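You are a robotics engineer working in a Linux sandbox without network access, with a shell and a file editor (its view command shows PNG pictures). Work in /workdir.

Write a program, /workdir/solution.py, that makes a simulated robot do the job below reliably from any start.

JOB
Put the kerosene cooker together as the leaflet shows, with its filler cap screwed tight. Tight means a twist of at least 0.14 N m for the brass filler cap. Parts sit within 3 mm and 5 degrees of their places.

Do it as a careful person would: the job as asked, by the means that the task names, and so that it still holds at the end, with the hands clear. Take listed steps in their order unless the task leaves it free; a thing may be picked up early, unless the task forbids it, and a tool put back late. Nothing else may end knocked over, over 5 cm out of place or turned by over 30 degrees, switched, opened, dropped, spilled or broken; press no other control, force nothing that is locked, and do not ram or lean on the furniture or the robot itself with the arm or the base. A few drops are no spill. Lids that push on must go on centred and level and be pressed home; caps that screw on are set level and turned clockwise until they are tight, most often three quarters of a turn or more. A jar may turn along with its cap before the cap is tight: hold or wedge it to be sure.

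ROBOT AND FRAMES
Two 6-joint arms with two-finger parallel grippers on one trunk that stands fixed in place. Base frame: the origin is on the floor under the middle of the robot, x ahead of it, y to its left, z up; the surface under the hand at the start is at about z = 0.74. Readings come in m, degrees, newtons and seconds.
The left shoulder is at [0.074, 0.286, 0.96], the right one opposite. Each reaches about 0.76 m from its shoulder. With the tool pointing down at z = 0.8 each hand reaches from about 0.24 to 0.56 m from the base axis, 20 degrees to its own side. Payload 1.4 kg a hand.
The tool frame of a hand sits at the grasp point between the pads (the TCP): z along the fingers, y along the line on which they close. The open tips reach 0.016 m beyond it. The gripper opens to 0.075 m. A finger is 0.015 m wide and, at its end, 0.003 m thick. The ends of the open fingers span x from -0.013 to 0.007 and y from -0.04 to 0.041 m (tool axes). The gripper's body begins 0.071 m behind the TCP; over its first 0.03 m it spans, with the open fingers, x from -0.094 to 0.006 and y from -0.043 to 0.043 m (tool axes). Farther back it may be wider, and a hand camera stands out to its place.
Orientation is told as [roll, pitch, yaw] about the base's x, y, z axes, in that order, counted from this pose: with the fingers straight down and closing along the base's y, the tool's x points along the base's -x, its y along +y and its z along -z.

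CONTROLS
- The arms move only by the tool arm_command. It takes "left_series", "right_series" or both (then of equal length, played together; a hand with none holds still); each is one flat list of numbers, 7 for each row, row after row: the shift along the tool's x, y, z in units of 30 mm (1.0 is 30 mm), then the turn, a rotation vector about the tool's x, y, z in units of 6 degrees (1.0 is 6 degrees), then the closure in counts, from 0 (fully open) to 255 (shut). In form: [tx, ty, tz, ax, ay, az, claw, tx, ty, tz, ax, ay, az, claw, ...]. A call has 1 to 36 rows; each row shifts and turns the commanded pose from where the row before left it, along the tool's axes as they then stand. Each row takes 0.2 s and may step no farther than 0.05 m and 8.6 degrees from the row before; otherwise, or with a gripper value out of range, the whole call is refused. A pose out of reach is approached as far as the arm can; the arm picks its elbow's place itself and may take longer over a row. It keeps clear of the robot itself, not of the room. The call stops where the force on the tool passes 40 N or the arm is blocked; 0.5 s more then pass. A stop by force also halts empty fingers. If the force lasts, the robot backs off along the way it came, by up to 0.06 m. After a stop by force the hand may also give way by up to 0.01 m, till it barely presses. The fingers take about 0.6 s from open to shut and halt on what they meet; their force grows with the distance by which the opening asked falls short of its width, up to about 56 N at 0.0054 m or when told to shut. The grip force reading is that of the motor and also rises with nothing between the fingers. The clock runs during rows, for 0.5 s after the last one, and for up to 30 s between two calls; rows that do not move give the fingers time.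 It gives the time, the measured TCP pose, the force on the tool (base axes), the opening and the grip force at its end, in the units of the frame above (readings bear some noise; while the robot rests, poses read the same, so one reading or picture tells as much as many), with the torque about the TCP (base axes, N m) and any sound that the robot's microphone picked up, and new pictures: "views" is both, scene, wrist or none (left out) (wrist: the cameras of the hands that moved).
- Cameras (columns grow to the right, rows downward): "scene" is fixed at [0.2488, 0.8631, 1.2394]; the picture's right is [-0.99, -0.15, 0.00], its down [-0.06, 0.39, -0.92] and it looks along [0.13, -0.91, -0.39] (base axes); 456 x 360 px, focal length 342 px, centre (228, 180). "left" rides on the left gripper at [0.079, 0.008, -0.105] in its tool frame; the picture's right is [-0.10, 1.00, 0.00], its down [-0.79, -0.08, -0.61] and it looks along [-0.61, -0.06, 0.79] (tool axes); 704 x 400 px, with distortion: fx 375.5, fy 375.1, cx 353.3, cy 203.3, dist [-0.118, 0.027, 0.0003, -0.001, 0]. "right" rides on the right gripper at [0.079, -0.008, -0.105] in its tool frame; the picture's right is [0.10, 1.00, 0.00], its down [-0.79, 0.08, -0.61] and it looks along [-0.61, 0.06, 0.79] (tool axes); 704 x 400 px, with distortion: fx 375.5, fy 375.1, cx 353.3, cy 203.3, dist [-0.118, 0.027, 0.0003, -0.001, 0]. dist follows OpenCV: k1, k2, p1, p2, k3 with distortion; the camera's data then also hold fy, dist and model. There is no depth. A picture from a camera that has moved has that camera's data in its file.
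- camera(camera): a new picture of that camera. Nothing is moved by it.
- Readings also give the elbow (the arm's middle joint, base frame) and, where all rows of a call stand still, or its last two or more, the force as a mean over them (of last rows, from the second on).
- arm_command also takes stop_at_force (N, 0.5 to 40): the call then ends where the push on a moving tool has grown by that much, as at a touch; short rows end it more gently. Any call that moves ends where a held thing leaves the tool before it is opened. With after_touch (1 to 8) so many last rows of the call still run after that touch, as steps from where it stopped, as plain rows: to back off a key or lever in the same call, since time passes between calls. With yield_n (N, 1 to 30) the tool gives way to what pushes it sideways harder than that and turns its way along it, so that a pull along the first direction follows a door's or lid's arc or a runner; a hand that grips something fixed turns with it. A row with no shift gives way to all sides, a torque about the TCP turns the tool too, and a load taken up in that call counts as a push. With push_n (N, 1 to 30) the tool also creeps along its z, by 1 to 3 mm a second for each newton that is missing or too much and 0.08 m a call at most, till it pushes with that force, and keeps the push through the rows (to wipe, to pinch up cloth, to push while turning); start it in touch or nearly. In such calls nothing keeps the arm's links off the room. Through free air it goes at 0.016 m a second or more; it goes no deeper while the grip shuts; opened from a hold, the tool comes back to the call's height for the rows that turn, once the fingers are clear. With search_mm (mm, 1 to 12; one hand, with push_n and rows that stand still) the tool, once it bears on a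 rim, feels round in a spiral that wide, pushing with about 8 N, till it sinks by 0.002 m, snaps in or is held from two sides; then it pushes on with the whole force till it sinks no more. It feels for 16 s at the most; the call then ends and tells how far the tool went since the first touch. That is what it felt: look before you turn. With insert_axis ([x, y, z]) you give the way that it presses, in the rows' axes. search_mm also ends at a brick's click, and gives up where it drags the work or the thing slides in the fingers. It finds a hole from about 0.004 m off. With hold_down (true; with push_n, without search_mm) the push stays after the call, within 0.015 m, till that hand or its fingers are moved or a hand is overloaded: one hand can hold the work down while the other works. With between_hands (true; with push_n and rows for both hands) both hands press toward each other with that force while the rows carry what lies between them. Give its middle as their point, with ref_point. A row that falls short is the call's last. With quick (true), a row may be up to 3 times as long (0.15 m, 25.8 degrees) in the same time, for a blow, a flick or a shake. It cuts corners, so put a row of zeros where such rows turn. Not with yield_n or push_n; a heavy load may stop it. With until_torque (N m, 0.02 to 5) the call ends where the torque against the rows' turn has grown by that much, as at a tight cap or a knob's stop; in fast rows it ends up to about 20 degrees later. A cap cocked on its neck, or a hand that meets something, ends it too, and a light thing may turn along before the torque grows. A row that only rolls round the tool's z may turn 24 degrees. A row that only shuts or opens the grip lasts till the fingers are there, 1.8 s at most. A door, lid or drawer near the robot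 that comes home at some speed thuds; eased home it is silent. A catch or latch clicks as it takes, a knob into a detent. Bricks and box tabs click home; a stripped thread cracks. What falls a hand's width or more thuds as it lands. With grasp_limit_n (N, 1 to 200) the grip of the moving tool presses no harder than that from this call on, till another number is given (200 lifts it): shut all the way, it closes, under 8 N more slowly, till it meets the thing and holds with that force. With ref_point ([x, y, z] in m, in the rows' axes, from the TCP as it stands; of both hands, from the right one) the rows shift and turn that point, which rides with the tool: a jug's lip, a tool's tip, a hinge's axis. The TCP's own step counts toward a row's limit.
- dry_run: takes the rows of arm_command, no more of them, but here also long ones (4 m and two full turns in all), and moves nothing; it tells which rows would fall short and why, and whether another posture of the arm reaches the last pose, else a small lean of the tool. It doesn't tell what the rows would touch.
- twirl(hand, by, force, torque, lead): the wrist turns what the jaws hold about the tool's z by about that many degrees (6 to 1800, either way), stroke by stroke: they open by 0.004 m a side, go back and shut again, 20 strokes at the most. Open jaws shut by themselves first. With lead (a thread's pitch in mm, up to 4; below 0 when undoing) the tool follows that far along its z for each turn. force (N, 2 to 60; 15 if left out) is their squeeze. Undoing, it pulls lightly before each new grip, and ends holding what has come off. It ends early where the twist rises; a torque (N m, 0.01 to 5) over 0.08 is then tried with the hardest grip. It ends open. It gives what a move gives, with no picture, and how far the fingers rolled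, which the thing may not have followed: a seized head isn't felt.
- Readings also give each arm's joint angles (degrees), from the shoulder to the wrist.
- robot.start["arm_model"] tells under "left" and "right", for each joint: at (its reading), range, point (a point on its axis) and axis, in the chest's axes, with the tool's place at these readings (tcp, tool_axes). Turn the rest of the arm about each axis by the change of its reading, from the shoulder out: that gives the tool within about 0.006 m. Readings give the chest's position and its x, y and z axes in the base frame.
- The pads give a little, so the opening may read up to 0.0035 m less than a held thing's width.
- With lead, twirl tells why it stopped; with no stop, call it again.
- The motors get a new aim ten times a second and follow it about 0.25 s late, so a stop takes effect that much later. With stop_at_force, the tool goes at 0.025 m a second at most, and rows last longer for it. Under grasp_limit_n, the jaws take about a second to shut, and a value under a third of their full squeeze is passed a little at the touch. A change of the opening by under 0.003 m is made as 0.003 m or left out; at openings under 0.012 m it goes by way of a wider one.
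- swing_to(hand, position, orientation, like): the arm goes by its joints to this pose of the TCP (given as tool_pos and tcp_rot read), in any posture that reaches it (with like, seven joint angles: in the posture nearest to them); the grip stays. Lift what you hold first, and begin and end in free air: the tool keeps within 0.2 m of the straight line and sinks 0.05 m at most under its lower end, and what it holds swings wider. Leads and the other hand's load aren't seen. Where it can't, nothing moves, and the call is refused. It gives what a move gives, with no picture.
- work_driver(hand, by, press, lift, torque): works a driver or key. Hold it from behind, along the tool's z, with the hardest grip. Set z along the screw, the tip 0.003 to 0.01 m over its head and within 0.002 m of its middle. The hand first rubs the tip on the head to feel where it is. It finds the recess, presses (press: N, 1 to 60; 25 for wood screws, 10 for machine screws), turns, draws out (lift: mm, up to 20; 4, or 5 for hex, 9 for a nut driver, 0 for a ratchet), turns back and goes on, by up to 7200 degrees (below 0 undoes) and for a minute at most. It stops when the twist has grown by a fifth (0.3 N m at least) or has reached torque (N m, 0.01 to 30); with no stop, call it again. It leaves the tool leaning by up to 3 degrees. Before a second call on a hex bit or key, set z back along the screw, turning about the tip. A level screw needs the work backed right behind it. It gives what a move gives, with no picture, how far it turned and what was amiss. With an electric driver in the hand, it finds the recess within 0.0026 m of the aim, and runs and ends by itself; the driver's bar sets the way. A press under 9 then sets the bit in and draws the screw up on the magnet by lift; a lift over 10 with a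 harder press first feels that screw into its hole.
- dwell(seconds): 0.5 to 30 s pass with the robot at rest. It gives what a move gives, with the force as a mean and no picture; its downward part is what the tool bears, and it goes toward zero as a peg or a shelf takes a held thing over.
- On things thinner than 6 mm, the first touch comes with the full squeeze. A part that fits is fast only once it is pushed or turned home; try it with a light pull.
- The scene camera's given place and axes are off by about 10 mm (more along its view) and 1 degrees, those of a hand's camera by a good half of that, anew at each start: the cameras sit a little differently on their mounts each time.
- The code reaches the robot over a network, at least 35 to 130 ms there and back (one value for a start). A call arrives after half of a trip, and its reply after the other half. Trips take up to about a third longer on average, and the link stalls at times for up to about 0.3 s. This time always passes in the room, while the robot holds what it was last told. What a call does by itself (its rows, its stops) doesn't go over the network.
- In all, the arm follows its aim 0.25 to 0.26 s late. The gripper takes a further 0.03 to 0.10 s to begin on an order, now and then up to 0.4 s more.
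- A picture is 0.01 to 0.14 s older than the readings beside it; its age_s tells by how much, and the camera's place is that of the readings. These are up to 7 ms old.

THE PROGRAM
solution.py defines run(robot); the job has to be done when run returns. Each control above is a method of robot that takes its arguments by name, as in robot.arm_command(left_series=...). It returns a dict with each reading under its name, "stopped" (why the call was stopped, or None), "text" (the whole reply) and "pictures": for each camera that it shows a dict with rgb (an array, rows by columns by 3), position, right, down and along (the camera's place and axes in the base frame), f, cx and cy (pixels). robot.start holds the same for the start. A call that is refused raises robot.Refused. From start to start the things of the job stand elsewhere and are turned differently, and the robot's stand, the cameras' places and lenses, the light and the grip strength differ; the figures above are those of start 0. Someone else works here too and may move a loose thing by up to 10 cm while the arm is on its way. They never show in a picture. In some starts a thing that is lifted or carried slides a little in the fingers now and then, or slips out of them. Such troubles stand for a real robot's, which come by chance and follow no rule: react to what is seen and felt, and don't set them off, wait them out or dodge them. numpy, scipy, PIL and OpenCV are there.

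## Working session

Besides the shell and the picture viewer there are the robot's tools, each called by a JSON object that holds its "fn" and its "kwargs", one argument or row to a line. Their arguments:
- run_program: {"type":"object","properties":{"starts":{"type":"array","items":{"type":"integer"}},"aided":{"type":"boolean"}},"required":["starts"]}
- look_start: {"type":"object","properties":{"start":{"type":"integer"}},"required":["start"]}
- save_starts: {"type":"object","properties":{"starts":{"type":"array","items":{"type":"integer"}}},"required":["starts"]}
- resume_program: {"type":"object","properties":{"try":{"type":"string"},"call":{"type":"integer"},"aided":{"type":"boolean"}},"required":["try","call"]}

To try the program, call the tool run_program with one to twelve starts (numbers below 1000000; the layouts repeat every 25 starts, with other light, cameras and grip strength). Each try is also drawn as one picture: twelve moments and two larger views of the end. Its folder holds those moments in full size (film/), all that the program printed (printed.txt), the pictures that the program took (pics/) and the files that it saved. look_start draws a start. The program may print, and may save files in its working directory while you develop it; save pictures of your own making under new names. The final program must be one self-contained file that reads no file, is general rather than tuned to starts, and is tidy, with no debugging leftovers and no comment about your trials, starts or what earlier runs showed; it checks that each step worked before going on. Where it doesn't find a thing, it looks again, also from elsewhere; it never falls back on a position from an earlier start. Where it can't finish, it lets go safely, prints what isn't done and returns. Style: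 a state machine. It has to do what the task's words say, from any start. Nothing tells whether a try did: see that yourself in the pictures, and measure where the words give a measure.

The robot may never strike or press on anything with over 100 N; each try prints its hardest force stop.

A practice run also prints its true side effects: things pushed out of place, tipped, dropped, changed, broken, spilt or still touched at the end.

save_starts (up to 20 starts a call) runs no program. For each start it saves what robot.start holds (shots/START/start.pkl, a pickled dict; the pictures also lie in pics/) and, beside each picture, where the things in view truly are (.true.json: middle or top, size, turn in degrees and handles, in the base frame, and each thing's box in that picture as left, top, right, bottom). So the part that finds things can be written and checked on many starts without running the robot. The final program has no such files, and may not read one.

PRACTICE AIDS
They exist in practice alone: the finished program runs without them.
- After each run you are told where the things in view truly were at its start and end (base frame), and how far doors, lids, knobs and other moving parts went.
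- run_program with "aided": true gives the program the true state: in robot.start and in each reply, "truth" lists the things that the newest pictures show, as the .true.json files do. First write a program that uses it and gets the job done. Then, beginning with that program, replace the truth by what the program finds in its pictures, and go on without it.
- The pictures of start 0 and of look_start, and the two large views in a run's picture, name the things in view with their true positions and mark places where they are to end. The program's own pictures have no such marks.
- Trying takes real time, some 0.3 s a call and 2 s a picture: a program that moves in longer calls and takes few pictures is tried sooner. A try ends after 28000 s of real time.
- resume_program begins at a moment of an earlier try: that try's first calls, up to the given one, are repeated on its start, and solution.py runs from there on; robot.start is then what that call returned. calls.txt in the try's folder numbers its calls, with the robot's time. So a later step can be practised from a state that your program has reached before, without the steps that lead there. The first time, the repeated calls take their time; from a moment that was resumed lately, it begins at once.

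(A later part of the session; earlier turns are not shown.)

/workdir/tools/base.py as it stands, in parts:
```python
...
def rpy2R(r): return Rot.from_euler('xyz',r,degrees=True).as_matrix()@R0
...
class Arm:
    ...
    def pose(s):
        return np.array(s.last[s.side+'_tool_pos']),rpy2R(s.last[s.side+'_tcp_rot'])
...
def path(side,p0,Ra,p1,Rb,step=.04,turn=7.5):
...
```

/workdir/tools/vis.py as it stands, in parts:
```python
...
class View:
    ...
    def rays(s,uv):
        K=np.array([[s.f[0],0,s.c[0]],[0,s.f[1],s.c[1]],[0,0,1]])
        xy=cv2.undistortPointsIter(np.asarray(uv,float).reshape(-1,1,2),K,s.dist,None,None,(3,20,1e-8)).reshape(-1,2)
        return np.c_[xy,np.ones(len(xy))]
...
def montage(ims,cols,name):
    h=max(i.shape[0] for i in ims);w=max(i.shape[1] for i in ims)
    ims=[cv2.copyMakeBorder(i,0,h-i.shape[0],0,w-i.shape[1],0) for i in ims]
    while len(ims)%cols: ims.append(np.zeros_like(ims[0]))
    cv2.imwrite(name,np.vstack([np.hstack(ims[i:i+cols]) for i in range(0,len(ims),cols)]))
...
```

View /workdir/v/a.png

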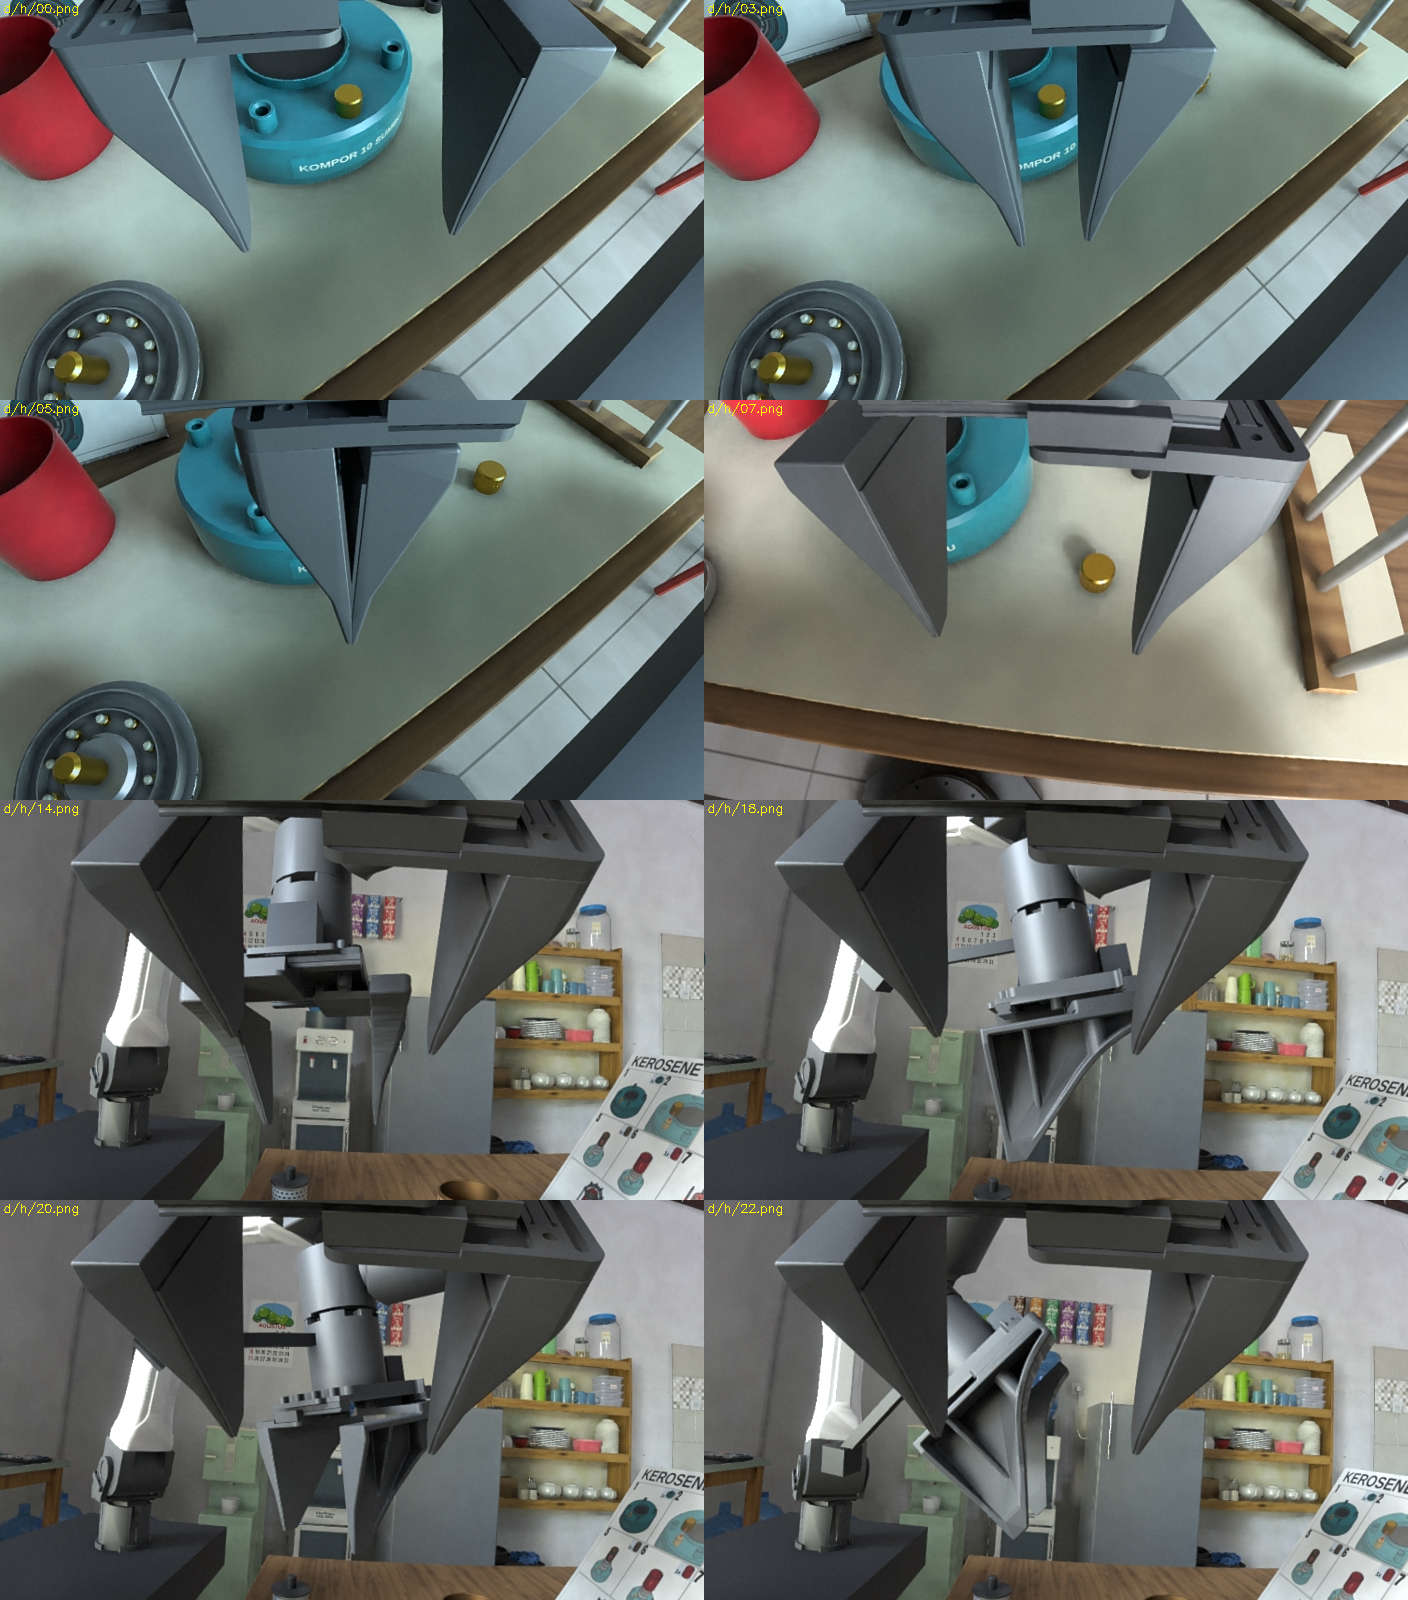

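```bash
cd /workdir; python3 - <<'EOF'
import cv2,numpy as np,pickle,sys
sys.path.insert(0,'tools')
from vis import montage
def crop(im,x0,y0,w,h,s):
    im=cv2.imread(im)
    im=im[::-1,::-1][y0:y0+h,x0:x0+w]
    im=(255*(im/255.)**.7).astype(np.uint8)
    im=cv2.resize(im,None,fx=s,fy=s,interpolation=cv2.INTER_CUBIC)
    for x in range((x0//20+1)*20,x0+w,20): cv2.putText(im,str(x),((x-x0)*s,12),0,.4,(0,255,255),1);cv2.line(im,(int((x-x0+.5)*s),0),(int((x-x0+.5)*s),20),(0,255,255))
    for y in range((y0//20+1)*20,y0+h,20): cv2.putText(im,str(y),(0,(y-y0)*s),0,.4,(0,255,255),1);cv2.line(im,(0,int((y-y0+.5)*s)),(20,int((y-y0+.5)*s)),(0,255,255))
    return im
montage([crop('d/h/18.png',260,190,175,180,4),crop('d/h/05.png',265,80,175,180,4),crop('d/h/07.png',100,80,175,180,4),crop('d/h/07.png',410,80,175,180,4),crop('d/h/14.png',240,150,175,180,4),crop('d/h/22.png',200,160,175,180,4)],2,'v/a.png')
EOF
```

```text
(no output)
```

View /workdir/v/a.png

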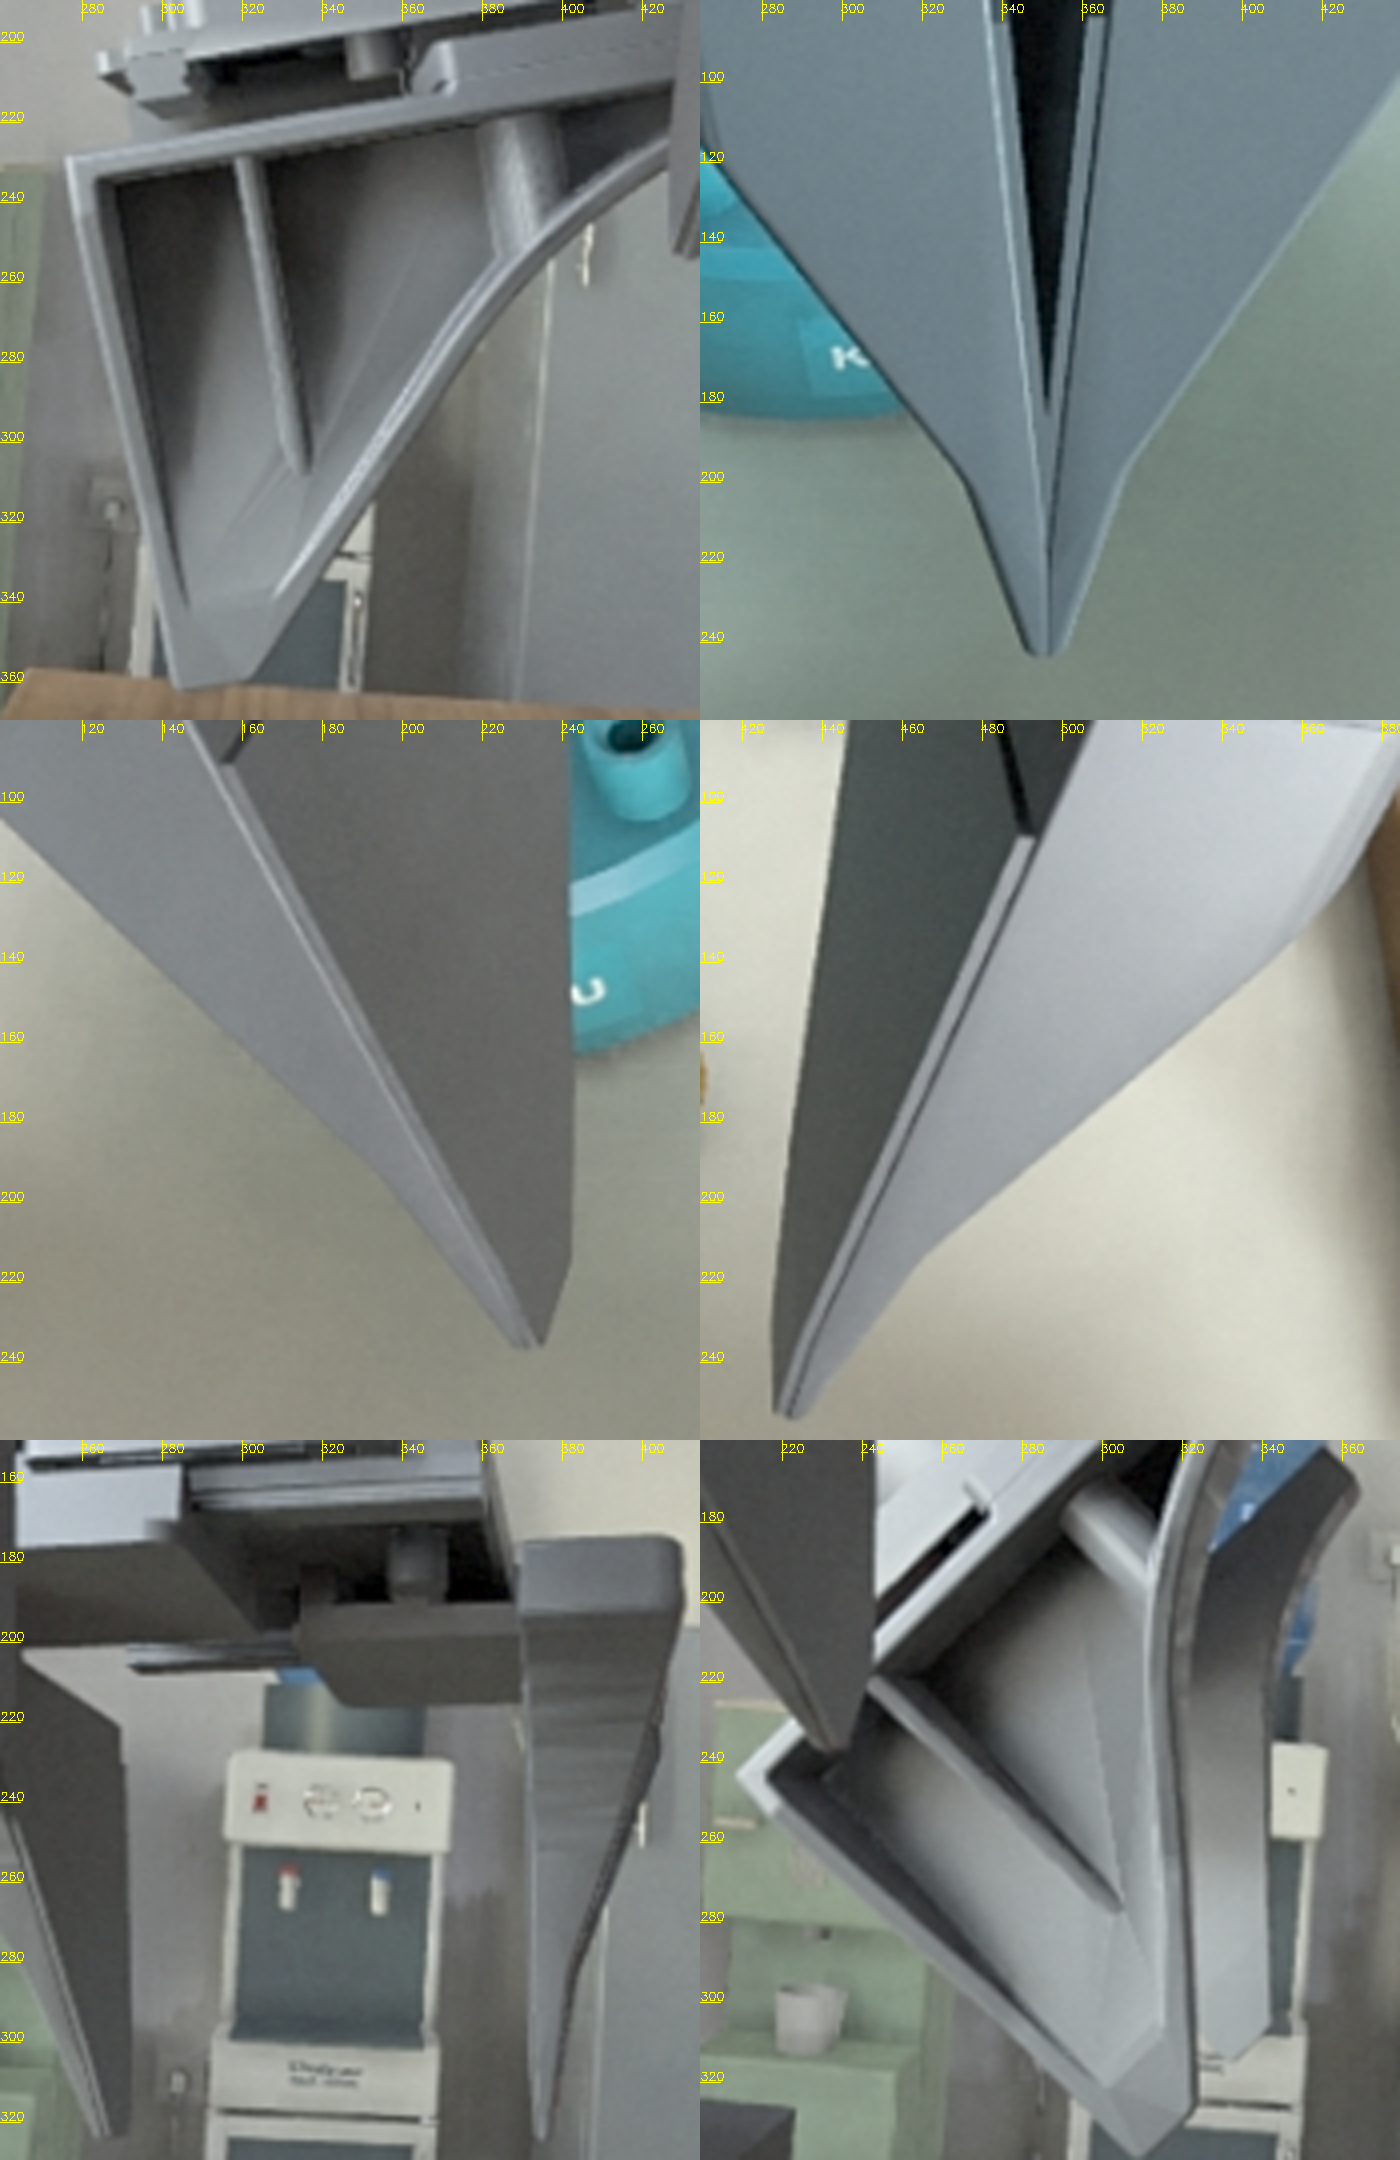

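```bash
cd /workdir; cat > tools/f1.py <<'EOF'
from off import *
from base import rpy2R
from scipy.optimize import least_squares
L=pickle.load(open('runs/006_start0/log.pkl','rb'))
def mount(pic,rd,side): return inv(pose(rpy2R(rd[side+'_tcp_rot']),rd[side+'_tool_pos']))@View(pic).read
MN={}
for side in('left','right'):
    Ms=[mount(d['pictures'][side],d,side) for d in[pickle.load(open(f'shots/{s}/start.pkl','rb')) for s in range(20)]]
    MN[side]=pose(Rot.from_matrix(np.array(Ms)[:,:3,:3]).mean().as_matrix(),np.mean(Ms,0)[:3,3]);print(side,MN[side].round(4),np.std(Ms,0).max())
v=View(L[7]['pic']);M=MN['right']
pairs=dict(A0=((235.5,236.5),(428.5,253.5)),B0=((230.5,238),(434.5,254.5)),C0=((242.3,217),(427.5,236)),B1=((196,193),(465,214)),A1=((155.5,92.5),(488.5,109.5)),B2=((84,90),(559,132)))
for dy in(0,):
  for k,(a,b) in pairs.items():
    r=v.rays([[703-a[0],399-a[1]],[703-b[0],399-b[1]]])@M[:3,:3].T
    print(k,[(M[:3,3]+ri*(s*.0375-M[1,3])/ri[1]).round(4) for ri,s in zip(r,(1,-1))],[(M[:3,3]+ri*(.006-M[0,3])/ri[0]).round(4) for ri in r])
pickle.dump(MN,open('d/mn.pkl','wb'))
EOF
python3 tools/f1.py
```

```text
left [[-0.097 -0.787 -0.61   0.079]
 [ 0.995 -0.077 -0.06   0.008]
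 [-0.    -0.612  0.791 -0.104]
 [ 0.     0.     0.     1.   ]] 0.00102025555746092
right [[ 0.098 -0.787 -0.609  0.079]
 [ 0.995  0.077  0.06  -0.008]
 [ 0.    -0.612  0.791 -0.106]
 [ 0.     0.     0.     1.   ]] 0.001248885282945495
A0 [array([0.017, 0.037, 0.003]), array([-0.014, -0.037,  0.056])] [array([0.006, 0.045, 0.022]), array([ 0.006, -0.031,  0.022])]
B0 [array([ 0.02 ,  0.037, -0.001]), array([-0.005, -0.037,  0.042])] [array([0.006, 0.048, 0.023]), array([ 0.006, -0.034,  0.022])]
C0 [array([0.008, 0.037, 0.003]), array([-0.025, -0.037,  0.058])] [array([0.006, 0.039, 0.007]), array([ 0.006, -0.029,  0.009])]
B1 [array([ 0.025,  0.037, -0.031]), array([ 0.009, -0.037, -0.009])] [array([ 0.006,  0.053, -0.006]), array([ 0.006, -0.038, -0.006])]
A1 [array([ 0.022,  0.037, -0.061]), array([-0.004, -0.037, -0.041])] [array([ 0.006,  0.05 , -0.048]), array([ 0.006, -0.034, -0.049])]
B2 [array([ 0.037,  0.037, -0.073]), array([ 0.032, -0.037, -0.065])] [array([ 0.006,  0.072, -0.048]), array([ 0.006, -0.053, -0.044])]
```

```bash
cd /workdir; ls; ls tools d runs; wc -l tools/*.py; cat tools/base.py
```

```text
d
pics
runs
shots
solution.py
start0
tools
v
d:
fit1.pkl
fit2.pkl
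fit3.pkl
h
mn.pkl
s0

runs:
002_start1
003_start0
004_start0
005_start0
005_start5
005_start7
006_start0

tools:
base.py
f1.py
kin0.py
mont.py
off.py
sfm.py
shapes.py
t1.py
t2.py
t3.py
t4.py
t5.py
vis.py
   98 tools/base.py
   16 tools/f1.py
   21 tools/kin0.py
   14 tools/mont.py
   80 tools/off.py
  107 tools/sfm.py
   34 tools/shapes.py
   12 tools/t1.py
   18 tools/t2.py
   12 tools/t3.py
   13 tools/t4.py
   41 tools/t5.py
  190 tools/vis.py
  656 total
import numpy as np, cv2, pickle, time
from scipy.spatial.transform import Rotation as Rot
R0=np.diag([-1.,1,-1])
def rpy2R(r): return Rot.from_euler('xyz',r,degrees=True).as_matrix()@R0
def R2rpy(R): return Rot.from_matrix(R@R0).as_euler('xyz',degrees=True)
SH={'left':np.array([.06,.3,.96]),'right':np.array([.06,-.3,.96])}
def ik(side,p,R):
    """joint angles in deg [j1,j2,j4,j5,j6,j7] in right-arm signs, or None"""
    w=p-R@np.array([.044,0,.1663])-SH[side]
    a=np.arctan2(w[1],w[0]); c,s=np.cos(a),np.sin(a)
    Rp=np.array([[c,s,0],[-s,c,0],[0,0,1]])@R
    z=Rp[:,2]; phi=np.arctan2(z[0],-z[2]); d=np.arcsin(np.clip(z[1],-1,1))
    u=np.hypot(w[0],w[1])-.02-.074*np.sin(phi); v=w[2]+.074*np.cos(phi)
    L1,L2=.264,np.hypot(.245,.06); D=np.hypot(u,v)
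    if D>L1+L2: return None
    j2=np.arctan2(u,v)-np.arccos((L1*L1+D*D-L2*L2)/(2*L1*D))
    bend=np.pi-np.arccos((L1*L1+L2*L2-D*D)/(2*L1*L2))
    j4=bend+np.arctan2(.06,.245)
    j5=np.pi-phi-j2-j4
    fwd=np.array([np.cos(phi),0,np.sin(phi)])
    j7=np.arctan2(fwd@Rp[:,1],-fwd@Rp[:,0])
    q=np.degrees([a,j2,j4,j5,np.pi/2-d,j7])
    return q
LO=np.array([-148,-88,25,-88,2,-118]);HI=np.array([148,118,175,88,178,118])
def margin(side,p,R):
    q=ik(side,p,R)
    return -99 if q is None else min((q-LO).min(),(HI-q).min())
CAM=np.array([.079,0,-.105])
def look_pose(target,dist,heading,pitch,off=12):
    R=rpy2R([0,-pitch,heading])
    a=np.radians(37.6-off)
    ray=R@np.array([-np.sin(a),0,np.cos(a)])
    return np.array(target)-dist*ray-R@CAM,R
LOG=[]
class Arm:
    def __init__(s,robot,side):
        s.robot=robot; s.side=side; s.last=robot.start; s.claw=0
        s.cp,s.cR=s.pose()
    def pose(s):
        return np.array(s.last[s.side+'_tool_pos']),rpy2R(s.last[s.side+'_tcp_rot'])
    def rows(s,p0,Ra,p1,Rb,step=0.04,turn=8,n=None):
        rv=Rot.from_matrix(Ra.T@Rb).as_rotvec(degrees=True)
        n=n or max(1,int(np.ceil(max(np.linalg.norm(p1-p0)/step,np.linalg.norm(rv)/turn))))
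        out=[];R=Ra
        for i in range(n):
            out+=list(R.T@(p1-p0)/n/0.03)+list(rv/n/6)+[s.claw]
            R=R@Rot.from_rotvec(rv/n,degrees=True).as_matrix()
        return [float(v) for v in out]
    def cmd(s,rows,**k):
        s.last=s.robot.arm_command(**{s.side+'_series':rows},**k); return s.last
    def move(s,p,R,still=0,**k):
        p=np.array(p,float)
        if np.shape(R)==(3,): R=rpy2R(R)
        rk={a:k.pop(a) for a in ('step','turn','n') if a in k}
        r=s.cmd(s.rows(s.cp,s.cR,p,R,**rk)+[0,0,0,0,0,0,s.claw]*still,**k)
        s.cp,s.cR=p,R
        print(s.side,'cmd',p.round(4),R2rpy(R).round(1),'err',((np.array(r[s.side+'_tool_pos'])-p)*1000).round(1),(np.array(r[s.side+'_tcp_rot'])-R2rpy(R)).round(1),r[s.side+'_contact_force'],r[s.side+'_joint angles'],r['stopped'],r['clock'])
        return r
    def pic(s,tag=None):
        r=s.robot.camera(camera=s.side)
        LOG.append(dict(side=s.side,tag=tag,pic=r['pictures'][s.side],truth=r.get('truth'),read={k:v for k,v in s.last.items() if k not in('pictures','text','truth')},cmd=(s.cp,s.cR)))
        return r
def comfy(side,p,R,m=4):
    cam=p+R@CAM
    return margin(side,p,R)>m and np.hypot(*(cam-SH[side])[:2])>.125 and cam[0]>.12
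def path(side,p0,Ra,p1,Rb,step=.04,turn=7.5):
    def cyl(p,R):
        d=p-SH[side];a=np.arctan2(d[1],d[0])
        e=R2rpy(Rot.from_euler('z',-a).as_matrix()@R)
        return np.r_[np.hypot(d[0],d[1]),a,p[2],e]
    a,b=cyl(p0,Ra),cyl(p1,Rb)
    for n in range(1,200):
        out=[]
        for t in np.linspace(0,1,n+1):
            c=a+(b-a)*t
            out.append((np.array([.06+c[0]*np.cos(c[1]),SH[side][1]+c[0]*np.sin(c[1]),c[2]]),Rot.from_euler('z',c[1]).as_matrix()@rpy2R(c[3:])))
        if all(np.linalg.norm(u[0]-v[0])<=step and np.degrees(Rot.from_matrix(u[1].T@v[1]).magnitude())<=turn for u,v in zip(out,out[1:])): return out
def go(s,p,R,still=0,step=.04,turn=7.5,**k):
    p=np.array(p,float)
    if np.shape(R)==(3,): R=rpy2R(R)
    P=path(s.side,s.cp,s.cR,p,R,step,turn)
    rows=[]
    for u,v in zip(P,P[1:]): rows+=s.rows(u[0],u[1],v[0],v[1],n=1)
    rows+=[0,0,0,0,0,0,s.claw]*still
    for i in range(0,len(rows),252): r=s.cmd(rows[i:i+252],**k)
    s.cp,s.cR=p,R
    mp,mR=s.pose()
    e=(mp-p)*1000; er=Rot.from_matrix(mR@R.T).as_rotvec(degrees=True)
    print(s.side,'cmd',p.round(4),R2rpy(R).round(1),'err',e.round(1),er.round(1),r[s.side+'_contact_force'],r[s.side+'_joint angles'],r['stopped'],r['clock'])
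    if r['stopped'] or np.linalg.norm(e)>15 or np.linalg.norm(er)>4:
        print('RESYNC',r['text'][:300]); s.cp,s.cR=mp,mR
    return r
Arm.go=go
def truth(robot):
    T={}
    for t in robot.start['truth']:
        T.setdefault(t['name'].split()[-1] if 'sleeve' not in t['name'] else t['name'].split()[1],[]).append(np.array(t['centre']))
    return T
```

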